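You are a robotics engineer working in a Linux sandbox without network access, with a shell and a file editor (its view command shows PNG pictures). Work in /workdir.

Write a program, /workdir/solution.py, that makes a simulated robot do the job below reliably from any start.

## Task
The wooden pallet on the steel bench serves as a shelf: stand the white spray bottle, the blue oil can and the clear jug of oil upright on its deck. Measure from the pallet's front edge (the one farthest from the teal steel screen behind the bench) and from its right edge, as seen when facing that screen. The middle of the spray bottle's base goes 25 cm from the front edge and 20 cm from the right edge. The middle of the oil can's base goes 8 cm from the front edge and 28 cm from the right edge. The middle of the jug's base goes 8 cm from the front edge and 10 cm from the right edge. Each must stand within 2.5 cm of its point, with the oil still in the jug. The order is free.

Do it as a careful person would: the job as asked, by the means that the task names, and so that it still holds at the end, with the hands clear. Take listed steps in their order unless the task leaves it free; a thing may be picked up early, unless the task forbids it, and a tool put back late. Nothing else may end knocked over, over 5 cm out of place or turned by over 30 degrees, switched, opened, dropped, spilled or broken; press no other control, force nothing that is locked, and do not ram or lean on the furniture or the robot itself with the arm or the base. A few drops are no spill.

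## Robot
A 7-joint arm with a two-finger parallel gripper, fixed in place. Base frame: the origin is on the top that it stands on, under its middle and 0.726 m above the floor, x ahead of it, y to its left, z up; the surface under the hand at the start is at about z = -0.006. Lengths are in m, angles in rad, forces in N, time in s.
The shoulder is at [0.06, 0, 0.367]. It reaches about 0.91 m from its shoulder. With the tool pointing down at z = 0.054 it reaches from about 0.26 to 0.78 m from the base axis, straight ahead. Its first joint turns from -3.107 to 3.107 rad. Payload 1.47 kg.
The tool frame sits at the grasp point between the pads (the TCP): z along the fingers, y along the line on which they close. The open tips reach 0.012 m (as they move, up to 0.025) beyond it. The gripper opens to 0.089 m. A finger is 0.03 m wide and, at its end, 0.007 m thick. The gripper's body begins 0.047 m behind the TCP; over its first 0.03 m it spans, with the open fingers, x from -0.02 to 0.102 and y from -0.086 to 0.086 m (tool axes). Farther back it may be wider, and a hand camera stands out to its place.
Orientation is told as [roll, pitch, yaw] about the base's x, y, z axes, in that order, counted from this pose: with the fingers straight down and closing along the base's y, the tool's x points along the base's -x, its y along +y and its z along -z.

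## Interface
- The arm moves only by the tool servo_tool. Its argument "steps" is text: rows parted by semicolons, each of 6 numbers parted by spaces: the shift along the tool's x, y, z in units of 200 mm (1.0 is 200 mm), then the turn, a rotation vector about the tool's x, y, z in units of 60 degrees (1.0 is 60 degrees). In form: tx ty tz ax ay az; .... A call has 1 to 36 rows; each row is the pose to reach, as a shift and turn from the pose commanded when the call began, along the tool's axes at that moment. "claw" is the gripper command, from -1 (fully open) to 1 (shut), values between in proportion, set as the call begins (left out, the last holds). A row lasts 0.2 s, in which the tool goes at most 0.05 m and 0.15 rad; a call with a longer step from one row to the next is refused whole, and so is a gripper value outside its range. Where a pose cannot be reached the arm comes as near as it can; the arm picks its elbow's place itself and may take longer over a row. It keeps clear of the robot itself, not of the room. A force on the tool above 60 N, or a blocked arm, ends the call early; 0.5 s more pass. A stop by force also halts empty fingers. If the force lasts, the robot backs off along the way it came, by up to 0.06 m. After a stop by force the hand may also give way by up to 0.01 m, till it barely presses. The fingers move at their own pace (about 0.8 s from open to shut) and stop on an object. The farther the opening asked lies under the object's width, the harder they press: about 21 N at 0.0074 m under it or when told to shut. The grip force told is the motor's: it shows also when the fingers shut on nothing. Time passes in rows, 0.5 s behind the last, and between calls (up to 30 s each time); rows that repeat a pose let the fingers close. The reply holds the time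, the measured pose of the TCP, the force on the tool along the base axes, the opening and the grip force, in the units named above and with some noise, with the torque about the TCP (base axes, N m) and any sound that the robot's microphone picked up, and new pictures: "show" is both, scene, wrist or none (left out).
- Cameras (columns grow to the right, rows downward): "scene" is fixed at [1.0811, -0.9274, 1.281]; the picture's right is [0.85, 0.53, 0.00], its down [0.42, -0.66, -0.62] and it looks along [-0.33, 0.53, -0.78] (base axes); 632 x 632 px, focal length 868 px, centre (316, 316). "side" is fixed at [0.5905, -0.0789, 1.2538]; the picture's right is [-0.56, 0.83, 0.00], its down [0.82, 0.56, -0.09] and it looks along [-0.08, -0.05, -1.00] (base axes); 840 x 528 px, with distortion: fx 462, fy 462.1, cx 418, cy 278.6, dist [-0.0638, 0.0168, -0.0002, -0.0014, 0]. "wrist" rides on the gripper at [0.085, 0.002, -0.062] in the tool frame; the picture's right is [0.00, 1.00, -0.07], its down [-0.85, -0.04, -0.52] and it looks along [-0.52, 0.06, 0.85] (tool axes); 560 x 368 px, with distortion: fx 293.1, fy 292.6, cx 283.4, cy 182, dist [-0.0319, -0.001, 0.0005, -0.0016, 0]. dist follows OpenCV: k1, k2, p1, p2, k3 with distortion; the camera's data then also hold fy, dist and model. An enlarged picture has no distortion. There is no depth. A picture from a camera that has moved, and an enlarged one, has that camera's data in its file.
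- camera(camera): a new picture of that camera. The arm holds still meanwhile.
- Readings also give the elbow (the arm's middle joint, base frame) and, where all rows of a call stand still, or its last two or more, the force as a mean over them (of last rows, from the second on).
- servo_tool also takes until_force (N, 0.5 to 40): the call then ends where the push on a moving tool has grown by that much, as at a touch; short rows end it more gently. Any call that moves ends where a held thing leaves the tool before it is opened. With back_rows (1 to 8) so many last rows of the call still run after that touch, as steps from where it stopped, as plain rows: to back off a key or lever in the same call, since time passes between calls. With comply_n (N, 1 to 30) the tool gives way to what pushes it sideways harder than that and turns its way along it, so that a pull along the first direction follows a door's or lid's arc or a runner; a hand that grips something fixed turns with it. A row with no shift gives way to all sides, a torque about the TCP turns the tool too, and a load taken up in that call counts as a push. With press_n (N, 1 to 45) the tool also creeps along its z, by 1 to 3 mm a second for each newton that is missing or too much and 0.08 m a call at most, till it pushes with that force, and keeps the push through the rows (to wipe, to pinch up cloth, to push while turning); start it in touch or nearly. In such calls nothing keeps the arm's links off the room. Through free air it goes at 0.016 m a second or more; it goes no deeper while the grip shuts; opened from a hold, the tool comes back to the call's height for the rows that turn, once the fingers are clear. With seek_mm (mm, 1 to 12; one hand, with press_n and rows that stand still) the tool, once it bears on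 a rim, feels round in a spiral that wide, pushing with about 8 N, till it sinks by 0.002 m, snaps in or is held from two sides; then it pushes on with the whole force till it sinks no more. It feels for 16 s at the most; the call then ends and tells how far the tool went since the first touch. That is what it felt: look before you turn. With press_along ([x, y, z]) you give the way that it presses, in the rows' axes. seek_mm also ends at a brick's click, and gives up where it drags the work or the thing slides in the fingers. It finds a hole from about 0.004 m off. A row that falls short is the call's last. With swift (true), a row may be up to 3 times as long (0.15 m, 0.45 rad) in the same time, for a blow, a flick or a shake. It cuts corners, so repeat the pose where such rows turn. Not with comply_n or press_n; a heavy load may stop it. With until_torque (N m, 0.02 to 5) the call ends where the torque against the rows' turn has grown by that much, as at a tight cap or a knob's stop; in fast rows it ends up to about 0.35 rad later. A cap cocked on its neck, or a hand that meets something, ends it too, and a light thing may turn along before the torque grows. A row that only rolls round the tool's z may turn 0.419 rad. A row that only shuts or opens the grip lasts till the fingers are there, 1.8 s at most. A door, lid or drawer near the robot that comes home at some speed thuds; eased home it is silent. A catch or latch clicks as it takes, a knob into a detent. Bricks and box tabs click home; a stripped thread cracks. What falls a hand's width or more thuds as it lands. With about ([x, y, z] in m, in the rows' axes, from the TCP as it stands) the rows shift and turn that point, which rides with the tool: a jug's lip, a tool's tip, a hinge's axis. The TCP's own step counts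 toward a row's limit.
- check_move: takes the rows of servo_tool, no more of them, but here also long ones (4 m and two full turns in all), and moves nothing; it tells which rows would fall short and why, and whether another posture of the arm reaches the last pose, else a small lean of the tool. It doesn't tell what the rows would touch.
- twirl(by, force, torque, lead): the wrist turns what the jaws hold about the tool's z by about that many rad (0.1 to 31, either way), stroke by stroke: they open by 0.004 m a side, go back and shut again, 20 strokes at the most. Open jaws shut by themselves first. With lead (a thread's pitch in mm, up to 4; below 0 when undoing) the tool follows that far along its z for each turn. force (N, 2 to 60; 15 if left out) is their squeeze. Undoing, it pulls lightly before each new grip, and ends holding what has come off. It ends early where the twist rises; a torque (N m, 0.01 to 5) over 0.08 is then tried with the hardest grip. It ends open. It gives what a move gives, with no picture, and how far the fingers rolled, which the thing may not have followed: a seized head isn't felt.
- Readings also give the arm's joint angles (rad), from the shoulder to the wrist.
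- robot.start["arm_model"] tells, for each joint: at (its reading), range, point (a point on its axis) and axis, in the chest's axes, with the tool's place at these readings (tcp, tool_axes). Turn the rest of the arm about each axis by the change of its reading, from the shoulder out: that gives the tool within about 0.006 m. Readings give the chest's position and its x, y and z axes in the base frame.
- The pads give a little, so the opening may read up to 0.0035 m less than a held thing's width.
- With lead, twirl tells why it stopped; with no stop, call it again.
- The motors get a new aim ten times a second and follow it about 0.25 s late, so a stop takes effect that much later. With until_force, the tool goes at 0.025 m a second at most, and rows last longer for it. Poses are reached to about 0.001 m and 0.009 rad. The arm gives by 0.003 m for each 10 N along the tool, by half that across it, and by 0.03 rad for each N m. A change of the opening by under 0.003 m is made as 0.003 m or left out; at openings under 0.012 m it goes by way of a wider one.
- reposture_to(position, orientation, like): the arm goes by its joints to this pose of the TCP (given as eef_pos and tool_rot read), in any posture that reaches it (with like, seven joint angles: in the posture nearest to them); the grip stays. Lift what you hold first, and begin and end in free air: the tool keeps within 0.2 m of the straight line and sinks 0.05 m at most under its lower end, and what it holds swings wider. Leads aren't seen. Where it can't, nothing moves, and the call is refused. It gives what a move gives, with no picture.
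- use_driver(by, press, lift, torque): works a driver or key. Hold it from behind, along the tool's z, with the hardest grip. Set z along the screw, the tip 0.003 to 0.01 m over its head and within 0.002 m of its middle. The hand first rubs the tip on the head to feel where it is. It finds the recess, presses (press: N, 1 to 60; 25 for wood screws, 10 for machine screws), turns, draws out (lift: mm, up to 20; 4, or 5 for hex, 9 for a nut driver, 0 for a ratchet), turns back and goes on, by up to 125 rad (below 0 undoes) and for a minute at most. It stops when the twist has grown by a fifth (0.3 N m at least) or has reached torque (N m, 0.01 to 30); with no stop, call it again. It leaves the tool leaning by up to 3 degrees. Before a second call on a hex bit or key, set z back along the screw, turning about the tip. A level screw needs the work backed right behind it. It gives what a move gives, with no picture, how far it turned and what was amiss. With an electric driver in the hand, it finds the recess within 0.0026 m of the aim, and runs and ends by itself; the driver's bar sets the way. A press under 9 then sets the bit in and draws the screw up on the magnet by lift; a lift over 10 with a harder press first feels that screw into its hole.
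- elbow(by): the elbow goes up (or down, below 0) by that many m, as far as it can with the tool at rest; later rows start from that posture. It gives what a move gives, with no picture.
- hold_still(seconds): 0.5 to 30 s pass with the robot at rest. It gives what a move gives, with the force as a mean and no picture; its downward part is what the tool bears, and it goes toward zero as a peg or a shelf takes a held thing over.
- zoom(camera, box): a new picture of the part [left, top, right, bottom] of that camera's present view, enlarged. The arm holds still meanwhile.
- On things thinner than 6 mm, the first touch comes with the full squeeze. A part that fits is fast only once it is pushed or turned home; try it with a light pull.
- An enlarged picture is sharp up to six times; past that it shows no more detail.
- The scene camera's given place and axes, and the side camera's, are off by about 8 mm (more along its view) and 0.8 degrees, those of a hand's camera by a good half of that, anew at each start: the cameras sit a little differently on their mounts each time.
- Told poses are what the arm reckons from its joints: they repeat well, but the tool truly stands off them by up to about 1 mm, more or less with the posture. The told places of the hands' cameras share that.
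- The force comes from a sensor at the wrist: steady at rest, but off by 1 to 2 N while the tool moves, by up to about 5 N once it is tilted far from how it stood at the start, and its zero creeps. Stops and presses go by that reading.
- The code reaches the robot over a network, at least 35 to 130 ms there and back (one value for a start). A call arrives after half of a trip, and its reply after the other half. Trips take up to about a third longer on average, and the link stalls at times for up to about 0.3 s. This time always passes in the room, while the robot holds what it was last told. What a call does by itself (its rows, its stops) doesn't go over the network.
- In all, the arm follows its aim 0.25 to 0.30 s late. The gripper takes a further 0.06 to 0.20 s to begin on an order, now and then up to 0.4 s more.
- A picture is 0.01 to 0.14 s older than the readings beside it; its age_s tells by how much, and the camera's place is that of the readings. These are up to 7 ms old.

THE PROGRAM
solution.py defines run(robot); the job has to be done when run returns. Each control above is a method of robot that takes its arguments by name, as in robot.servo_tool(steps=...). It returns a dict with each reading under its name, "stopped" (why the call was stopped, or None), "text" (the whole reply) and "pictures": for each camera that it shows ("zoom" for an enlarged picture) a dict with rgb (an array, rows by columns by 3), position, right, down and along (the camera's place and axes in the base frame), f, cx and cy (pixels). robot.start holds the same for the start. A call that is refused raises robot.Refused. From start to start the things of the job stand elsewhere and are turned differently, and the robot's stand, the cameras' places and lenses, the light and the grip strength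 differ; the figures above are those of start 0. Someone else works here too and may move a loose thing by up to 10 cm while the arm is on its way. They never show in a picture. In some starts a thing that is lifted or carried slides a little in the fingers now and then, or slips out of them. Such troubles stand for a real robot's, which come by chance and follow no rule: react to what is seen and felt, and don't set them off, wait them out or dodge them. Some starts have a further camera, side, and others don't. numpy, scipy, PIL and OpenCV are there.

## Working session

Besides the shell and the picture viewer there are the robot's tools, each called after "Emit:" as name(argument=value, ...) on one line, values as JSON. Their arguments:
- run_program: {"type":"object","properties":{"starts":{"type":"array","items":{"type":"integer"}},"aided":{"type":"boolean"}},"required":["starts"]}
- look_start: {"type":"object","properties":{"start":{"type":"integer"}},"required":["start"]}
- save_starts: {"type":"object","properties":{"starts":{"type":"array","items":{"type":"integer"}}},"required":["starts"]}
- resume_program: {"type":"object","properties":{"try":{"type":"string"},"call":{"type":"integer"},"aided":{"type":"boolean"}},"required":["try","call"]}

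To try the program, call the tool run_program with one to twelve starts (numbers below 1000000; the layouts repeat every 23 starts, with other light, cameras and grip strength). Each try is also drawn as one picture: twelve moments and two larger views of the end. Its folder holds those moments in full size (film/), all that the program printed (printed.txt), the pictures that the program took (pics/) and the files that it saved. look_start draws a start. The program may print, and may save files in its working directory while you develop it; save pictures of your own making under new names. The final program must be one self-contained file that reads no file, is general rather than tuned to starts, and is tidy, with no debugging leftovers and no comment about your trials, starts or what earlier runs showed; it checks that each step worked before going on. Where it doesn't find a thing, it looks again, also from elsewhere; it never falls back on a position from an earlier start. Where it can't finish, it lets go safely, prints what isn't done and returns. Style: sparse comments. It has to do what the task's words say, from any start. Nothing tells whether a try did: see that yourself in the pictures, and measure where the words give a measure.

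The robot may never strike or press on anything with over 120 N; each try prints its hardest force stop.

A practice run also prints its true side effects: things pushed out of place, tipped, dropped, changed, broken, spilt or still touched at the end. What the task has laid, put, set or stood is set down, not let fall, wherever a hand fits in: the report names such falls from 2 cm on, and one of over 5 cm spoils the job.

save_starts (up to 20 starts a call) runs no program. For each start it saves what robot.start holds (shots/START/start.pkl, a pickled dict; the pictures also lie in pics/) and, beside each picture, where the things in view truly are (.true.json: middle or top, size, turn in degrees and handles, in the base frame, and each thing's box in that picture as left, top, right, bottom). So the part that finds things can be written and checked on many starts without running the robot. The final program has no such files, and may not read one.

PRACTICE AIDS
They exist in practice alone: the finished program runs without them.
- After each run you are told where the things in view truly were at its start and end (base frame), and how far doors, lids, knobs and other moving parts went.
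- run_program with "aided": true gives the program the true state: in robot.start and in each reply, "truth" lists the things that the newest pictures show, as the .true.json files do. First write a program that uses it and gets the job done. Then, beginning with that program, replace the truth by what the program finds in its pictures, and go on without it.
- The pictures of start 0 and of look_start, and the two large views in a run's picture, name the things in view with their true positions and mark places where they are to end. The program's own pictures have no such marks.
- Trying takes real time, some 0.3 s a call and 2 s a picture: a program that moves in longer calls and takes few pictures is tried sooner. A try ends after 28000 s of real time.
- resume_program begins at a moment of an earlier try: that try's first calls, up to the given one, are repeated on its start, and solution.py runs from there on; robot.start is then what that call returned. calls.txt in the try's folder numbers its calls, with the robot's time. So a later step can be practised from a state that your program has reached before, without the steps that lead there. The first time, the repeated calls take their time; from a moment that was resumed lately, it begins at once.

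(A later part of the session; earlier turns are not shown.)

View /workdir/runs/023_start1013/film.png

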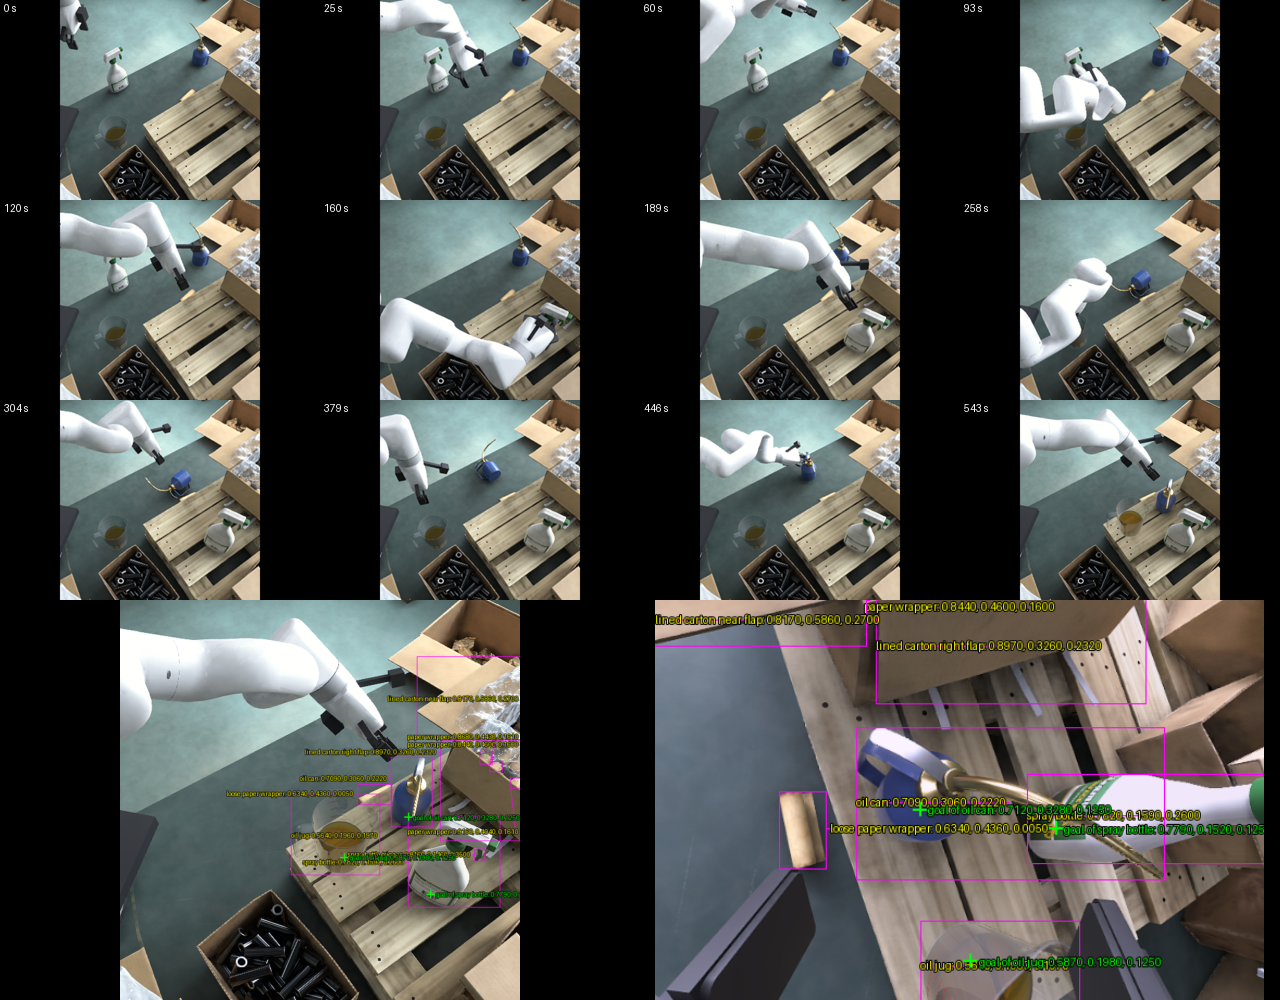

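```bash
cd /workdir && ls . src dev runs 2>/dev/null | head -120 && wc -l src/*.py && cat build.sh
```

```text
.:
__pycache__
build.sh
build_aided.sh
dev
lst.py
mont.py
notes.txt
pics
rel.py
runs
shots
solution.py
src
start0
v

dev:
aided1.py
aided2.py
base0.py
dbg1.py
dbg2.py
dbg3.py
dbg4.py
e1.py
e2.py
e3.py
e4.py
e5.py
env.py
fitmodel.py
job0.py
notes.sh
ortho.py
overlay.py
rel.py
show.py
src_v021
src_v022
sub.py
sum.py
t1.py
t2.py
t3.py
tcal.py
tcan.py
tcol.py
tconf.py
tfall.py
tfind.py
tgrasp.py
thook.py
tilt.py
tlie.py
tpal.py
tplan.py
trace.py
truth.py
tshift.py
tyaw.py
views0.py

runs:
003_start3
004_start11
004_start2
005_start14
006_start14
007_start16
007_start30
008_start13
008_start4
008_start5
009_start0
009_start13
009_start5
009_start6
010_start107
010_start17
010_start208
010_start309
010_start410
010_start511
010_start612
010_start713
011_start309
011_start4
011_start713
012_start4
012_start713
013_start713
014_start6
014_start713
015_start1000
015_start1001
015_start1002
015_start1003
015_start1004
015_start1005
015_start1006
015_start1007
016_start1003
017_start1003
018_start1008
018_start1009
018_start1010
018_start1011
018_start1012
018_start1014
018_start1015
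019_start1014
020_start1014
021_start1013
021_start1016
021_start1017
021_start1018
021_start1019
021_start1020
021_start1021
  101 src/a_geometry.py
  216 src/b_things.py
  423 src/c_plan.py
  128 src/d_views.py
   65 src/e1_calibrate.py
   59 src/e2_pallet.py
  186 src/e3_find.py
  115 src/f_arm.py
  294 src/g_job.py
 1587 total
cat src/[a-g]*.py "$@" > solution.py && python3 -m py_compile solution.py
```

```bash
cd /workdir && cat src/g_job.py
```

```text
# ---------------------------------------------------------------- the job

SURVEY_POSTURE = np.array([0, -0.35, 0, 1.8, 0, 1.1, 0])
SURVEY_BEARINGS = ((-1.4, -0.7, 0.0, 0.7, 1.4), (-2.4, -1.75, -1.05, -0.35, 0.35, 1.05, 1.75))
GOOD_ENOUGH = (0.012, 0.012, 0.012, 0.014, 0.014, 0.016, 0.018, 0.018, 0.022)  # by the number of tries made
MOST_TRIES = len(GOOD_ENOUGH) - 1
FAR = 0.78


class Job:
    def __init__(self, robot):
        self.robot = robot
        self.arm = Arm(robot)
        self.camera = Camera(robot, self.arm)
        self.can, self.jug = OilCan(), Jug()
        self.things = [SprayBottle(), self.can, self.jug]
        self.pallet = None
        self.failed_grasps, self.unchecked, self.last = [], [], None

    def room(self, task=None):
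        return Room(self.arm.chain, self.pallet, self.things, task)

    def survey(self, bearings):
        return [self.camera.view() for bearing in sorted(bearings, reverse=bool(self.arm.tool[1, 3] > 0))
                if self.arm.travel(self.room(), SURVEY_POSTURE + bearing * np.eye(7)[0])]

    def look_at(self, point, size, side, roll=0, nearest=0.25):
        """A view of the point from above, leaning to the side and rolled by about these degrees, if there is one."""
        chain, room = self.arm.chain, self.room()
        distances = nearest + np.array([0, 0.05, 0.1, 0.17, 0.25])
        distance, back, lean = np.array(list(product(distances, range(-40, 61, 12), (1, 0.6)))).T
        poses = (upright(point, chain.bearing(point)) @ turn(np.outer(np.radians(side) * lean, [1, 0, 0]))
                 @ turn(np.outer(np.radians(back), [0, -1, 0])) @ turn(np.radians(roll - 90) * UP)
                 @ shift(np.outer(distance, UP)) @ turn([np.pi, 0, 0]) @ np.linalg.inv(self.camera.mount))
        costs = 5 * distance + np.abs(back - 8) / 60 - 2 * lean
        high = poses[:, 2, 3] > TRAVEL_HEIGHT - 0.06
        index, angles = chain.postures(poses[high])
        if len(index):
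            costs = costs[high][index] + chain.strain(angles) + crowding(room.arm_gap(angles, self.arm.opening))
            for k in np.argsort(costs)[:np.isfinite(costs).sum():20][:4]:
                if self.arm.travel(room, angles[k]):
                    return [self.camera.view(size / distance[high][index[k]])]
        return []

    def find_pallet(self):
        """Find the pallet and true up the camera; gives the wide views taken for it."""
        camera, wide = self.camera, []
        for bearings in SURVEY_BEARINGS:
            wide += self.survey(bearings)
            self.pallet, quality = spot_pallet(wide)
            corner = origin(self.pallet @ shift([-0.1, 0.1, 0]))
            sides = (20, 0, -20) if quality > 0.25 else ()
            close = [view for side in sides for view in self.look_at(corner, 0.2, side, roll=2.5 * side)]
            if len(close) > 1:
                camera.adjust(wide + close, mount_correction(wide + close), camera.cast)
                self.pallet, quality = fit_pallet(close, self.pallet)
                if quality > 0.9:
                    camera.adjust(wide, camera.correction, colour_cast(wide + close, self.pallet))
                    return wide
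            self.pallet = None
        raise Setback("the pallet wasn't found")

    def sweep(self):
        """Wide views of the bench before the pallet, and of the deck's front."""
        points = transform(self.pallet, np.array([(x, -0.12, -0.05) for x in (0.25, 0.0, -0.25, -0.5)]))
        return [view for point in points for view in self.look_at(point, 1.0, 0, nearest=0.45)]

    def sight(self, thing, views, near, reach, sizing=False):
        sighting = views and search_any_way_up(thing, views, self.room(thing), near, reach, sizing)
        if sighting:
            thing.pose, thing.scale = sighting.pose, sighting.scale
        return bool(sighting)

    def measure_at(self, thing, point):
        """Measure the thing in two close views, which are taken anew till they are aimed at it."""
        for _ in range(3):
            size = 0.17 if thing.fallen() else 0.14
            views = self.look_at(point, size, 20) + self.look_at(point, size, -20)
            if not self.sight(thing, views, point, 0.25, sizing=True):
                return False
            if np.linalg.norm(thing.point(thing.middle) - point) < 0.05:
                break
            point = thing.point(thing.middle)
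        return True

    def measure(self, thing):
        """Look for the thing where it was last, then round about there, then everywhere."""
        def found_in(views, near, reach):
            return self.sight(thing, views, near, reach) and self.measure_at(thing, thing.point(thing.middle))

        def found_nearby(point):
            return self.measure_at(thing, point) or found_in(
                [view for side in (-12, 12) for view in self.look_at(point, 1.0, side, 3 * side, 0.45)], point, 0.5)

        everywhere = (self.arm.chain.shoulder, 1.2)
        thing.measured = (thing.pose is not None and found_nearby(thing.point(thing.middle))
                          or found_in(self.sweep(), *everywhere)
                          or found_in(self.survey(SURVEY_BEARINGS[thing.tries % 2]), *everywhere))
        if not thing.measured:
            thing.pose = None
            thing.tries += 3
            raise Setback(f"the {thing.name} wasn't found")

    def watch(self, task=None):
        """Make sure that the thing, or else all that is in view, still stands where it was measured."""
        view = self.camera.view()
        for thing in [task] if task else self.things:
            if thing.pose is not None and has_moved(thing, view, self.room(thing), must_show=thing is task):
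                thing.measured = False
                raise Setback(f"the {thing.name} isn't where it was")

    def approach(self, pick):
        """Bring the open jaws round the thing and plan the carry from there, or else draw back."""
        arm, thing, grasp = self.arm, pick.thing, pick.grasp
        if not arm.travel(self.room(), pick.posture):
            raise Setback("there is no clear way to it")
        self.watch()
        before = thing.pose @ shift(grasp.back_off) @ grasp.pose
        if not arm.move(line(arm.aim, before)):
            raise Setback("the hand didn't get near it")
        self.watch(thing)
        arm.set_opening(grasp.opening)
        try:
            if not arm.move(line(arm.aim, thing.pose @ grasp.pose, step=0.01), until_force=7):
                raise Setback("the hand met something")
            self.watch(thing)
            carry = plan_carry(pick.room, thing, arm.angles[None], [grasp], np.zeros(1), pick.way)
            if not carry:
                raise Setback("it can't be carried from this posture")
            return carry
        except Setback:
            arm.move(line(arm.aim, before, step=0.012))
            raise

    def carry(self, pick, carry):
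        """Grip the thing and set it down at the carry's end or, if the way is barred, where it was."""
        arm, thing, grasp = self.arm, pick.thing, pick.grasp
        untwisted = grasp.swing and arm.mean_twist()
        start, empty = arm.aim, arm.weigh(tare=True)
        arm.set_opening(0)
        width = arm.opening
        if not grasp.widths[0] < width < grasp.widths[1]:
            raise Setback(f"the jaws shut to {width:.3f} m")
        path = paced([start, *carry.across])
        arrived = arm.move(path, until_force=25) if thing.fallen() else arm.move(path)
        loaded = arm.weigh(tare=True)
        if (arm.opening < grasp.widths[0] or arm.grip < 5) and (not arrived or loaded < empty + 1.5):
            raise Setback("it left the hand")
        if not arrived:
            stop = np.argmin(np.linalg.norm(np.array(path) - arm.tool, axis=(1, 2)))
            arm.move(paced([arm.aim, *path[:max(stop, 1)][::-1]], step=0.015), until_force=12)
            self.touch_down(start, grasp)
            raise Setback("the way was barred")
        if grasp.swing and arm.opening > width + 0.001:
            self.straighten(grasp, untwisted)
        self.touch_down(carry.down, grasp)

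    def straighten(self, grasp, untwisted):
        """Roll the hand till the thing hangs straight down from it."""
        arm = self.arm
        for _ in range(2):
            roll = turn(np.clip((arm.mean_twist() - untwisted) / grasp.swing, -0.15, 0.15) * UP)
            arm.move(line(arm.aim, arm.aim @ roll, step_angle=0.04))
            grasp.pose = grasp.pose @ roll

    def touch_down(self, pose, grasp):
        """Lower the hand to the pose's height, and past it, till something bears the held thing."""
        arm = self.arm
        loaded = arm.weigh(tare=True)
        lowest = shift((pose[2, 3] - arm.aim[2, 3] - grasp.overrun) * UP) @ arm.aim
        for _ in range(4):
            height = arm.tool[2, 3]
            arm.move(line(arm.aim, lowest, step=0.005), until_force=8)
            if arm.weigh() < loaded - 1 or height - arm.tool[2, 3] < 0.003:
                break

    def open_jaws(self, thing, grasp):
        """Free the jaws of the thing; gives the pose to which they can draw off."""
        arm, slid = self.arm, 0.0
        held = arm.tool @ np.linalg.inv(grasp.pose)
        if lean_of(held) < 3 * FALLEN_LEAN:
            thing.pose = upright([*origin(held)[:2], self.room().ground(origin(held)[None])[0]], yaw_of(held))
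            slid = np.clip(held[2, 3] - thing.pose[2, 3], 0, 0.025)
        arm.set_opening(grasp.opening)
        if grasp.sink:
            arm.move(line(arm.aim, shift(-(slid + grasp.sink) * held[:3, 2]) @ arm.aim, step=0.005), until_force=15)
            arm.give_way()
        return shift(held[:3, :3] @ grasp.back_off) @ arm.aim

    def let_go(self, thing, grasp):
        """Draw the jaws off the thing. If it leans on them and comes along, straighten it and set it down anew."""
        arm = self.arm
        for tries_left in range(4, -1, -1):
            clear = self.open_jaws(thing, grasp)
            untwisted, rest = grasp.swing and arm.mean_twist(), arm.aim
            arm.move(line(rest, clear, step=0.01))
            if not (grasp.swing and tries_left):
                break
            clear, rest = shift(grasp.sink * UP) @ np.array([clear, rest])
            arm.move(line(arm.aim, clear))
            arm.set_opening(0)
            if arm.opening < grasp.widths[0] / 2:
                break
            arm.move(line(arm.aim, rest, step=0.008) + line(rest, shift(0.025 * UP) @ rest, step=0.008))
            self.straighten(grasp, untwisted)
            self.touch_down(rest, grasp)

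    def plan(self, thing):
        """A pick of the thing. Where no firm hold can be had as it stands, it is shifted first."""
        room, grasps = self.room(thing), thing.grasps()
        for grasp, failed in product(grasps, self.failed_grasps):
            grasp.cost += 0.7 * np.allclose(grasp.pose, failed.pose, atol=0.02)
        wanted = [grasp for grasp in grasps if grasp.firm or thing.fallen() or thing.tries > 5]
        return (plan_pick(room, thing, wanted) or plan_shift(room, thing, grasps, wanted)
                or plan_pick(room, thing, grasps) or thing is self.can and self.plan_fetch())

    def plan_fetch(self):
        """A pick that brings the can nearer, if it stands beyond the hand's reach."""
        chain, can, jug = self.arm.chain, self.can, self.jug
        if can.fallen() or chain.distance(origin(can.pose)) < FAR:
            return None
        room = Room(chain, self.pallet, [thing for thing in self.things if thing is not can], jug)
        return plan_tow(self.room(can), can) or jug.measured and plan_hook(room, jug, can)

    def handle(self, pick):
        thing = pick.thing
        thing.measured, self.last = False, thing
        self.unchecked = [other for other in self.things if other is not thing]
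        try:
            carry = self.approach(pick)
            try:
                self.carry(pick, carry)
            finally:
                self.let_go(thing, pick.grasp)
        except Setback as setback:
            print(f"{thing.name}: {setback}")
            self.failed_grasps.append(pick.grasp)
            self.doubt()
        finally:
            self.arm.rise(self.room())
            self.arm.set_opening(FULL_OPENING)

    def doubt(self):
        """Have the things measured again that the arm has worked beside."""
        while self.unchecked:
            self.unchecked.pop().measured = False

    def in_place(self, thing):
        return thing.measured and thing.miss(self.pallet) < GOOD_ENOUGH[min(thing.tries, MOST_TRIES)]

    def step(self):
        """Measure what is in doubt and move one thing; tells whether there may be more to do."""
        for thing in sorted(self.things, key=lambda thing: thing is not self.last):
            if not thing.measured and (thing.pose is not None or thing.tries < MOST_TRIES):
                self.measure(thing)
        for thing in self.things:
            pick = thing.measured and not self.in_place(thing) and thing.tries < MOST_TRIES and self.plan(thing)
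            if pick:
                thing.tries, thing.measured = thing.tries + 1, False
                self.handle(pick)
                return True
        more = bool(self.unchecked)
        self.doubt()
        return more

    def work(self):
        views = self.find_pallet()
        for thing in self.things:
            self.sight(thing, views, self.arm.chain.shoulder, 1.2)
        for _ in range(30):
            try:
                if not self.step():
                    break
            except (Setback, self.robot.Refused) as setback:
                print(setback)
                self.arm.rise(self.room())

    def report(self):
        for thing in self.things:
            if self.in_place(thing):
                print(f"The {thing.name} stands {1000 * thing.miss(self.pallet):.0f} mm from its point.")
            else:
                print(f"Not done: the {thing.name} " + ("wasn't found." if thing.pose is None else "isn't on its point."))


def run(robot):
    job = Job(robot)
    try:
        job.work()
    except (Setback, robot.Refused) as setback:
        print(setback)
    job.report()
```

```bash
cd /workdir && cat src/c_plan.py
```

```text
# ---------------------------------------------------------------- the arm's reach and bulk

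# Rods (link, from, to, radius) about the shoulder, with all joints at zero.
ARM_RODS = [
    (0, (0, 0, -0.22), (0, 0, 0), 0.056),
    (1, (0, 0.075, 0), (0, 0.07, 0.1), 0.052),
    (1, (0, 0.01, 0.12), (0, 0, 0.2), 0.05),
    (2, (0.03, 0.03, 0.25), (0.052, 0.03, 0.293), 0.055),
    (3, (0.052, -0.03, 0.293), (0.052, -0.085, 0.293), 0.046),
    (3, (0.03, -0.085, 0.33), (-0.025, -0.075, 0.41), 0.038),
    (3, (-0.025, -0.01, 0.41), (-0.025, 0, 0.49), 0.045),
    (4, (-0.025, -0.035, 0.53), (-0.025, -0.082, 0.59), 0.033),
    (4, (-0.025, -0.075, 0.635), (-0.025, -0.04, 0.635), 0.042),
    (5, (-0.025, 0, 0.635), (-0.101, 0, 0.63), 0.045),
    (5, (-0.101, 0, 0.665), (-0.101, 0, 0.70), 0.043),
]
# Balls (x, y, z, radius) in the tool frame.
HAND_BALLS = [(0, 0, -0.15, 0.05), (0, 0.02, -0.11, 0.038), (0, -0.02, -0.11, 0.038), (0, -0.045, -0.17, 0.014),
              (-0.04, 0, -0.09, 0.024), (-0.04, 0, -0.11, 0.024), (0.092, 0, -0.076, 0.024), (0.058, 0, -0.107, 0.014)]
STRETCHED_ELBOW = 0.60
LEAST_GAP = 0.008
CARRY_CLEARANCE = 0.03
SKIM_CLEARANCE = 0.012


def jaw_balls(opening):
    half = opening / 2
    return np.array([(x, side * y, z, radius) for side in (1, -1) for x, y, z, radius in (
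        (0.007, half + 0.005, 0.012, 0.011), (-0.007, half + 0.005, 0.012, 0.011), (0, half + 0.004, -0.008, 0.016),
        (0, half + 0.01, -0.032, 0.016), (0, 0.036 + 0.72 * half, -0.058, 0.02), (0, 0.027, -0.072, 0.03))])


class Chain:
    """Kinematics for many postures at once."""

    def __init__(self, start):
        model = start["arm_model"]
        chest = make_pose(np.array(start["chest axes"]).T, start["chest position"])
        self.low, self.high = (np.array(model["range"]) + [0.06, -0.06]).T
        self.points = transform(chest, np.array(model["point"]))
        self.axes = unit(np.array(model["axis"]) @ chest[:3, :3].T)
        self.tool = chest @ make_pose(np.array(model["tool_axes"]).T, model["tcp"])
        links = self.links(-np.array([model["at"]]))
        (self.points,), (self.axes,) = self.joints(links)
        self.tool = links[0, 6] @ self.tool
        self.shoulder = self.points[0]

        balls = [(link, *(self.shoulder + middle), radius) for link, a, b, radius in ARM_RODS
                 for middle in np.linspace(a, b, 2 + int(np.linalg.norm(np.subtract(b, a)) / 0.05))]
        balls += [(6, *transform(self.tool, np.array([ball[:3]]))[0], ball[3]) for ball in HAND_BALLS]
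        balls = np.array(balls)
        self.ball_link, self.ball_middle, self.ball_radius = balls[:, 0].astype(int), balls[:, 1:4], balls[:, 4]
        self.may_meet = np.nonzero(np.subtract.outer(self.ball_link, self.ball_link) >= 3)

    def links(self, angles):
        links = shift(self.points) @ turn(angles[:, :, None] * self.axes) @ shift(-self.points)
        for k in range(1, 7):
            links[:, k] = links[:, k - 1] @ links[:, k]
        return links

    def joints(self, links):
        turns = links[..., :3, :3]
        return (np.einsum("nkij,kj->nki", turns, self.points) + origin(links),
                np.einsum("nkij,kj->nki", turns, self.axes))

    def tool_pose(self, angles):
        return self.links(angles)[:, 6] @ self.tool

    def solve(self, poses, angles, rounds=8):
        """Least joint motion from angles to the poses, as the arm itself does it; also who got there."""
        angles, busy = angles.copy(), np.arange(len(angles))
        for _ in range(rounds):
            if not len(busy):
                break
            links = self.links(angles[busy])
            tool = links[:, 6] @ self.tool
            error = np.c_[origin(poses[busy]) - origin(tool), 0.3 * turn_between(tool, poses[busy])]
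            off = np.linalg.norm(error, axis=1) > 4e-4
            busy, (points, axes) = busy[off], self.joints(links[off])
            rates = np.concatenate([np.cross(axes, origin(tool[off])[:, None] - points), 0.3 * axes], axis=2)
            damped = np.swapaxes(rates, 1, 2) @ rates + 1e-4 * np.eye(6)
            step = (rates @ np.linalg.solve(damped, error[off, :, None]))[..., 0]
            step /= np.maximum(1, np.abs(step).max(axis=1, keepdims=True) / 0.3)
            angles[busy] = np.clip(angles[busy] + step, self.low, self.high)
        reached = angles[:, 3] > STRETCHED_ELBOW
        reached[busy] = False
        return angles, reached

    def bearing(self, position):
        return np.arctan2(position[..., 1] - self.shoulder[1], position[..., 0] - self.shoulder[0])

    def distance(self, position):
        return np.linalg.norm((position - self.shoulder)[..., :2], axis=-1)

    def postures(self, poses):
        """Several postures for each pose, with the index of the pose that each reaches."""
        seeds = np.array([(-0.6 * swing, 0.3, swing, 1.8, roll, bend, -roll)
                          for swing in (0, 0.9, -0.9) for roll, bend in ((0, 0.6), (1.6, 0.8), (-1.6, 0.8))])
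        index = np.repeat(np.arange(len(poses)), len(seeds))
        angles = np.tile(seeds, (len(poses), 1))
        angles[:, 0] += self.bearing(origin(poses))[index]
        angles, reached = self.solve(poses[index], angles, rounds=40)
        return index[reached], angles[reached]

    def balls(self, angles):
        links = self.links(angles)[:, self.ball_link]
        return np.einsum("nkij,kj->nki", links[..., :3, :3], self.ball_middle) + origin(links)

    def own_gap(self, balls):
        a, b = self.may_meet
        return (np.linalg.norm(balls[:, a] - balls[:, b], axis=2) - self.ball_radius[a] - self.ball_radius[b]).min(1)

    def strain(self, angles):
        """A cost for twisted, stretched, laid back or nearly limited postures."""
        spare = np.minimum(angles - self.low, self.high - angles).min(axis=1)
        return (0.1 * np.abs(angles[:, [2, 4, 6]]) @ [1.5, 1, 1] + 2 * np.maximum(0, 0.4 - spare)
                + 2 * np.maximum(0, 0.95 - angles[:, 3]) + 2 * np.maximum(0, -0.6 - angles[:, 1]))


def box_gap(points, boxes):
    """Distance from points to the nearest of the boxes (x0, x1, y0, y1, z0, z1)."""
    x, y, z = np.moveaxis(points, -1, 0)
    return np.sqrt(np.min([(x - x.clip(x0, x1)) ** 2 + (y - y.clip(y0, y1)) ** 2 + (z - z.clip(z0, z1)) ** 2
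                           for x0, x1, y0, y1, z0, z1 in boxes], axis=0))


def crowding(gap, ample=0.045, least=LEAST_GAP):
    return np.where(gap < least, np.inf, 2 * (np.maximum(0, ample - gap) / (ample - least)) ** 2)


class Room:
    """What the arm keeps off. The pallet's frame: deck's front right corner, x to the right, y to the back."""

    STAND = [(-0.13, 0.142, -0.12, 0.222, 0.0, 0.10), (-0.11, -0.05, 0.14, 0.20, 0.0, 2.0)]
    UNKNOWN_HEIGHT = 0.28  # all below this is shunned till the pallet is found
    DECK = (-0.9, 0.0, 0.0, 1.2, -1.0, 0.0)
    BENCH = (-3.0, 3.0, -3.0, 3.0, -1.0, -PALLET_HEIGHT)
    # Space that is left to the cartons beside and behind the free part of the deck.
    STORES = [(-1.2, -0.385, 0.0, 0.7, 0.0, 0.18), (-1.2, -0.385, -0.09, 0.0, 0.125, 0.17),
              (-0.9, 0.0, 0.37, 0.7, 0.0, 0.15), (-1.5, 1.0, 0.7, 2.0, -1.0, 0.3),
              (0.0, 0.32, 0.02, 0.7, -1.0, -0.005), (0.32, 1.0, 0.0, 0.7, -1.0, 0.06)]

    def __init__(self, chain, pallet=None, things=(), task=None):
        self.chain, self.pallet = chain, pallet
        self.bystanders = [thing for thing in things if thing is not task]
        self.into_pallet = None if pallet is None else np.linalg.inv(pallet)
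        skins = {thing: transform(thing.pose, thing.fine_skin * thing.scale)
                 for thing in things if thing.pose is not None}
        self.task = cKDTree(skins.pop(task)) if task in skins else None
        self.others = cKDTree(np.vstack(list(skins.values()))) if skins else None

    def gap(self, points, resting=False):
        """Free distance around points; resting leaves out the tops that things stand on."""
        gap = box_gap(points, self.STAND)
        if self.into_pallet is None:
            gap = np.minimum(gap, points[..., 2] - self.UNKNOWN_HEIGHT)
        else:
            boxes = self.STORES if resting else [*self.STORES, self.DECK, self.BENCH]
            gap = np.minimum(gap, box_gap(transform(self.into_pallet, points), boxes))
        if self.others:
            gap = np.minimum(gap, self.others.query(points, distance_upper_bound=0.11)[0])
        return gap

    def ground(self, points):
        """The height of the deck or the bench under the points."""
        beside = box_gap(transform(self.into_pallet, points) * [1, 1, 0], [self.DECK]) > 0
        return self.pallet[2, 3] - PALLET_HEIGHT * beside

    def bears(self, points):
        """Whether a thing would stand firmly at these points: well on a board, or on the bench before the pallet."""
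        x, y, _ = transform(self.into_pallet, points).T
        on_board = np.any([(near + 0.025 < y) & (y < far - 0.025) for near, far in BOARDS], axis=0) & (x < -0.05)
        return on_board | (-0.305 < y) & (y < -0.125) & (x > -0.57)

    def ramp(self, points):
        """How far points lie under the deck, or under a steep slope that leads up to it."""
        local = transform(self.into_pallet, points)
        return -2.5 * np.maximum(0, box_gap(local * [1, 1, 0], [self.DECK]) - 0.025) - local[..., 2]

    def arm_gap(self, angles, opening, holding=False):
        """Least free distance around arm and hand. Only the jaws may come near the thing of the task."""
        chain, jaws = self.chain, jaw_balls(opening)
        balls = chain.balls(angles)
        moving = chain.ball_link > 0
        gap = self.gap(balls[:, moving])
        if self.task and not holding:
            gap = np.minimum(gap, self.task.query(balls[:, moving], distance_upper_bound=0.11)[0] + 0.004)
        jaw_gap = self.gap(transform(chain.tool_pose(angles), jaws[:, :3])) - jaws[:, 3]
        return np.min([(gap - chain.ball_radius[moving]).min(1), jaw_gap.min(1), 2 * chain.own_gap(balls)], axis=0)

    def follow(self, angles, path, opening, holding=False):
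        """Postures at the end of a path and the least gap on the way, -1 where it can't be followed."""
        angles, gap = angles.copy(), np.ones(len(angles))
        for poses in path:
            live = np.flatnonzero(gap > -1)
            if not len(live):
                break
            poses = np.broadcast_to(poses, (len(angles), 4, 4))
            after, reached = self.chain.solve(poses[live], angles[live])
            reached &= np.abs(after - angles[live]).max(axis=1) < 0.5
            gap[live] = np.where(reached, np.minimum(gap[live], self.arm_gap(after, opening, holding)), -1)
            angles[live] = after
        return angles, gap


# ---------------------------------------------------------------- planning

def raised(poses, least=0.0):
    rise = np.maximum(least, TRAVEL_HEIGHT - poses[..., 2, 3])
    return shift(np.multiply.outer(rise, UP)) @ poses


def way_out(tool, back_off):
    """Poses from a grasp up to the height at which the hand travels."""
    clear = shift(back_off) @ tool
    return line(tool, clear) + line(clear, raised(clear), step=0.04)


@dataclass
class Carry:
    cost: float
    choice: int
    across: list
    down: np.ndarray


def best_carry(room, thing, angles, grasps, batches):
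    """The cheapest of these ways that is clear and can be followed.

    A batch holds, for each of its ways: the grasp's number, the cost so far, a guess of the whole cost,
    the thing's poses on the way, and its pose at the end.
    """
    chain, opening = room.chain, max(grasp.opening for grasp in grasps)
    best = None
    for choice, cost, guess, stations, ends in batches:
        if best and best.cost < guess.min() + 0.5:
            break
        held = np.array([grasps[k].pose for k in choice])
        across, down = [station @ held for station in stations], ends @ held
        path = line(thing.pose @ held, across[0], step=0.05) + across + line(across[-1], down, step=0.05)
        final, gap = room.follow(angles[choice], path, opening, True)
        clear = ends @ shift([grasps[k].back_off for k in choice]) @ held
        gap = np.minimum(gap, room.follow(final, line(down, clear), opening, True)[1])
        cost = cost + chain.strain(final) + crowding(gap)
        live = np.flatnonzero(np.isfinite(cost))
        if not len(live):
            continue
        swept = transform(np.array(stations)[:, live], thing.coarse_skin * thing.scale)
        column_gap = chain.distance(swept) - 0.07
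        # Where the thing already stands close to something, it only has to get away from it.
        leeway = np.maximum(0, 0.02 - 0.3 * np.linalg.norm(swept - swept[0], axis=-1))
        cost[live] += crowding((np.minimum(room.gap(swept, True), column_gap) + leeway).min(axis=(0, 2)), least=0.015)
        k = np.argmin(cost)
        if cost[k] < (best.cost if best else np.inf):
            best = Carry(cost[k], choice[k], [poses[k] for poses in across], down[k])
    return best


def ways_to_spot(room, thing, grasps, costs):
    """Batches of ways that take the thing, upright and low, to its point on the pallet."""
    chain, opening = room.chain, max(grasp.opening for grasp in grasps)
    start, target, skin = origin(thing.pose), thing.spot(room.pallet), thing.coarse_skin * thing.scale

    def moved(position, spin):
        return upright(position, spin) @ shift(-start) @ thing.pose

    choice, extra = (a.ravel() for a in np.meshgrid(np.arange(len(grasps)), np.radians(np.arange(-180, 181, 15))))
    spin = wrap(chain.bearing(target) - chain.bearing(start)) + extra
    ends = moved(target, spin)
    index, final = chain.postures(ends @ np.array([grasp.pose for grasp in grasps])[choice])
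    end_cost = np.full(len(choice), np.inf)
    if len(index):
        np.minimum.at(end_cost, index, chain.strain(final) + crowding(room.arm_gap(final, opening, True)))
    base_cost = costs[choice] + 0.15 * np.abs(extra) + crowding(room.gap(transform(ends, skin), True).min(1))

    routes = np.array(list(product((0.008 - PALLET_HEIGHT, 0, 0.035, 0.08, 0.17), (0, 0.07, -0.07, 0.16, -0.16))))
    route_cost = 6 * (routes[:, 0] - routes[0, 0]) + 2 * np.abs(routes[:, 1])
    guess = (base_cost + end_cost)[:, None] + route_cost
    ranked = np.argsort(guess, axis=None)[:min(1500, np.isfinite(guess).sum())]
    sideways = np.cross(UP, target - start) / max(0.2, np.linalg.norm(target - start))
    for first in range(0, len(ranked), 100):
        end, route = np.unravel_index(ranked[first:first + 100], guess.shape)
        count = int(max(3, np.linalg.norm(target - start) / 0.03, np.abs(spin[end]).max() / 0.15))
        stations = []
        for share in np.linspace(0, 1, count + 1):
            position = start + (target - start) * share + np.outer(routes[route, 1], sideways) * np.sin(np.pi * share)
            position[:, 2] = room.pallet[2, 3] + CARRY_CLEARANCE
            station = moved(position, spin[end] * share)
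            level = np.maximum(routes[route, 0], room.ramp(transform(station, skin)).max(1) + CARRY_CLEARANCE)
            stations.append(shift(np.outer(level, UP)) @ station)
        yield choice[end], base_cost[end] + route_cost[route], guess[end, route], stations, ends[end]


def ways_to_stand(room, thing, grasps, costs):
    """Batches of ways that stand a fallen thing up near where it lies, with its foot trailing on the ground."""
    random = np.random.default_rng(0)
    start, skin = origin(thing.pose), thing.coarse_skin * thing.scale
    righting = unit(np.cross(thing.pose[:3, 2], UP)) * lean_of(thing.pose)
    belly, lowest = thing.point(0.4 * np.array(thing.middle)), transform(thing.pose, skin)[:, 2].min()
    for spread in np.linspace(0.015, 0.12, 12):
        spots = belly + spread * random.standard_normal((2000, 3))
        spots[:, 2] = room.ground(spots)
        spots = spots[room.bears(spots) & (np.abs(spots[:, 2] - lowest) < PALLET_HEIGHT / 2)][:200]
        if not len(spots):
            continue
        choice, spin = random.integers(len(grasps), size=len(spots)), random.uniform(-np.pi, np.pi, len(spots))
        stations = []
        for share in np.linspace(0, 1, 21):
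            station = upright(start + (spots - start) * share, spin * share) @ turn(righting * share) @ shift(-start)
            level = lowest + (spots[:, 2] - lowest) * share + 0.012 * share ** 2
            rise = level - transform(station @ thing.pose, skin)[..., 2].min(1)
            stations.append(shift(np.outer(rise, UP)) @ station @ thing.pose)
        deck_gap = box_gap(transform(room.into_pallet @ np.array(stations), skin), [room.DECK])
        fouling = np.maximum(0, np.minimum(deck_gap[0] + 0.002, 0.015) - deck_gap).max(axis=2).mean(axis=0)
        remoteness = np.abs(room.chain.distance(spots) - 0.5)
        cost = (costs[choice] + 10 * np.linalg.norm((spots - belly)[:, :2], axis=1) + 0.3 * np.abs(spin)
                + 800 * fouling + 15 * np.maximum(0, remoteness - 0.22))
        yield choice, cost, cost + 40 * spread, stations, make_pose(stations[-1][:, :3, :3], spots)


def skimming(start, end):
    """A way for a thing that keeps it barely off the ground."""
    return np.array([shift(SKIM_CLEARANCE * UP) @ pose for pose in [start, *line(start, end, step=0.012)]] + [end])


def plan_carry(room, thing, angles, grasps, costs, way=None):
    if way is None:
        batches = (ways_to_stand if thing.fallen() else ways_to_spot)(room, thing, grasps, costs)
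    else:
        poses = way[:, None].repeat(len(grasps), axis=1)
        batches = [(np.arange(len(grasps)), costs, costs, poses[:-1], poses[-1])]
    return best_carry(room, thing, angles, grasps, batches)


@dataclass
class Pick:
    cost: float
    thing: Thing
    grasp: Grasp
    posture: np.ndarray  # at the height of travel, over the grasp
    room: Room
    way: np.ndarray  # the thing's poses, if it is neither stood up nor taken to its point


def plan_pick(room, thing, grasps, way=None):
    """The best of these grasps with which the thing can also be carried."""
    chain = room.chain
    tools = thing.pose @ np.array([grasp.pose for grasp in grasps])
    back_offs = np.array([grasp.back_off for grasp in grasps]) @ thing.pose[:3, :3].T
    openings = np.array([grasp.opening for grasp in grasps])
    index, angles = chain.postures(tools)
    costs = np.array([grasp.cost for grasp in grasps])[index] + chain.strain(angles)
    above = angles.copy()
    for opening in set(openings[index]):
        group = np.flatnonzero(openings[index] == opening)
        tool = tools[index[group]]
        above[group], gap = room.follow(angles[group], [tool] + way_out(tool, back_offs[index[group]]), opening)
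        costs[group] += crowding(gap) + 0.3 * chain.strain(above[group])
    ranked = np.argsort(costs)[:np.isfinite(costs).sum()]
    ranked = [k for n, k in enumerate(ranked) if np.sum(index[ranked[:n]] == index[k]) < 2][:60 if way is None else None]
    carry = ranked and plan_carry(room, thing, angles[ranked], [grasps[k] for k in index[ranked]], costs[ranked], way)
    if not carry:
        return None
    k = ranked[carry.choice]
    return Pick(carry.cost, thing, grasps[index[k]], above[k], room, way)


def cheapest(picks):
    return min(filter(None, picks), key=lambda pick: pick.cost, default=None)


def plan_shift(room, thing, grasps, wanted):
    """A pick that turns and shifts the thing over the ground, so that one of the wanted grasps can take it on."""
    random, skin = np.random.default_rng(0), thing.coarse_skin * thing.scale
    belly, found = thing.point(0.4 * np.array(thing.middle)), []
    for size in np.linspace(0.4, 1, 300):
        move, spin = size * random.normal(0, [0.12, 0.12, 0]), wrap(size * random.normal(0, 1.5))
        shifted = copy(thing)
        shifted.pose = upright(belly + move, spin) @ shift(-belly) @ thing.pose
        way = skimming(thing.pose, shifted.pose)
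        deck_gap = box_gap(transform(room.into_pallet @ way, skin), [room.DECK]).min(1)
        if (not room.bears(belly + [move]) or np.ptp(room.ground(origin(way)))
                or deck_gap.min() < min(deck_gap[0] - 0.002, 0.015)):
            continue
        onward = plan_pick(Room(room.chain, room.pallet, [shifted, *room.bystanders], shifted), shifted, wanted)
        pick = onward and plan_pick(room, thing, grasps, way)
        if pick:
            pick.cost += onward.cost + 8 * np.linalg.norm(move) + 0.3 * abs(spin)
            found.append(pick)
        if len(found) == 16:
            break
    return cheapest(found)


def plan_tow(room, can):
    """A pick that draws a far can toward the arm by the end of its spout."""
    goals = upright(origin(can.pose), room.chain.bearing(origin(can.pose)) + np.array([0, 0.15, -0.15]))
    goals = goals @ shift([0.66 - room.chain.distance(origin(can.pose)), 0, 0])
    return cheapest(plan_pick(room, can, can.towing_grasps(), skimming(can.pose, goal))
                    for goal in goals[room.bears(origin(goals))])


def plan_hook(room, jug, can):
    """A pick that swings a far can's spout toward the arm with the jug's handle, and puts the jug back."""
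    start, axis, picks = origin(jug.pose), origin(can.pose), []
    swing = wrap(room.chain.bearing(axis) - yaw_of(can.pose))
    turns = np.linspace(-0.22 * np.sign(swing), swing, 22)
    arc = origin(can.pose @ turn(np.outer(turns, UP)) @ shift(can.spout * can.scale))
    for skew, sense in product((0, 0.25, -0.25), (1, -1)):
        yaw = room.chain.bearing(arc[0]) + skew
        hooked = upright(arc, yaw) @ shift(-jug.scale * jug.hook)
        near = hooked[-1] @ shift([-0.08, 0, 0])
        spin = (yaw - yaw_of(jug.pose)) % (2 * np.pi * sense)
        out = upright(np.linspace(start, origin(near), 24), yaw_of(jug.pose) + np.linspace(0, spin, 24))
        out[:, 2, 3] = room.pallet[2, 3] - PALLET_HEIGHT
        out[:, 2, 3] += room.ramp(transform(out, jug.coarse_skin)).max(1).clip(0) + CARRY_CLEARANCE
        high, over = shift(0.05 * UP) @ np.array([near, hooked[0]])
        way = [*out, *paced([out[-1], high]), *paced([high, over]), *paced([over, hooked[0]]), *hooked,
               *paced([hooked[-1], near, out[-1]]), *out[::-1], jug.pose]
        picks.append(plan_pick(room, jug, jug.grasps((25, 32, 39, 46)), np.array(way)))
    return cheapest(picks)
```

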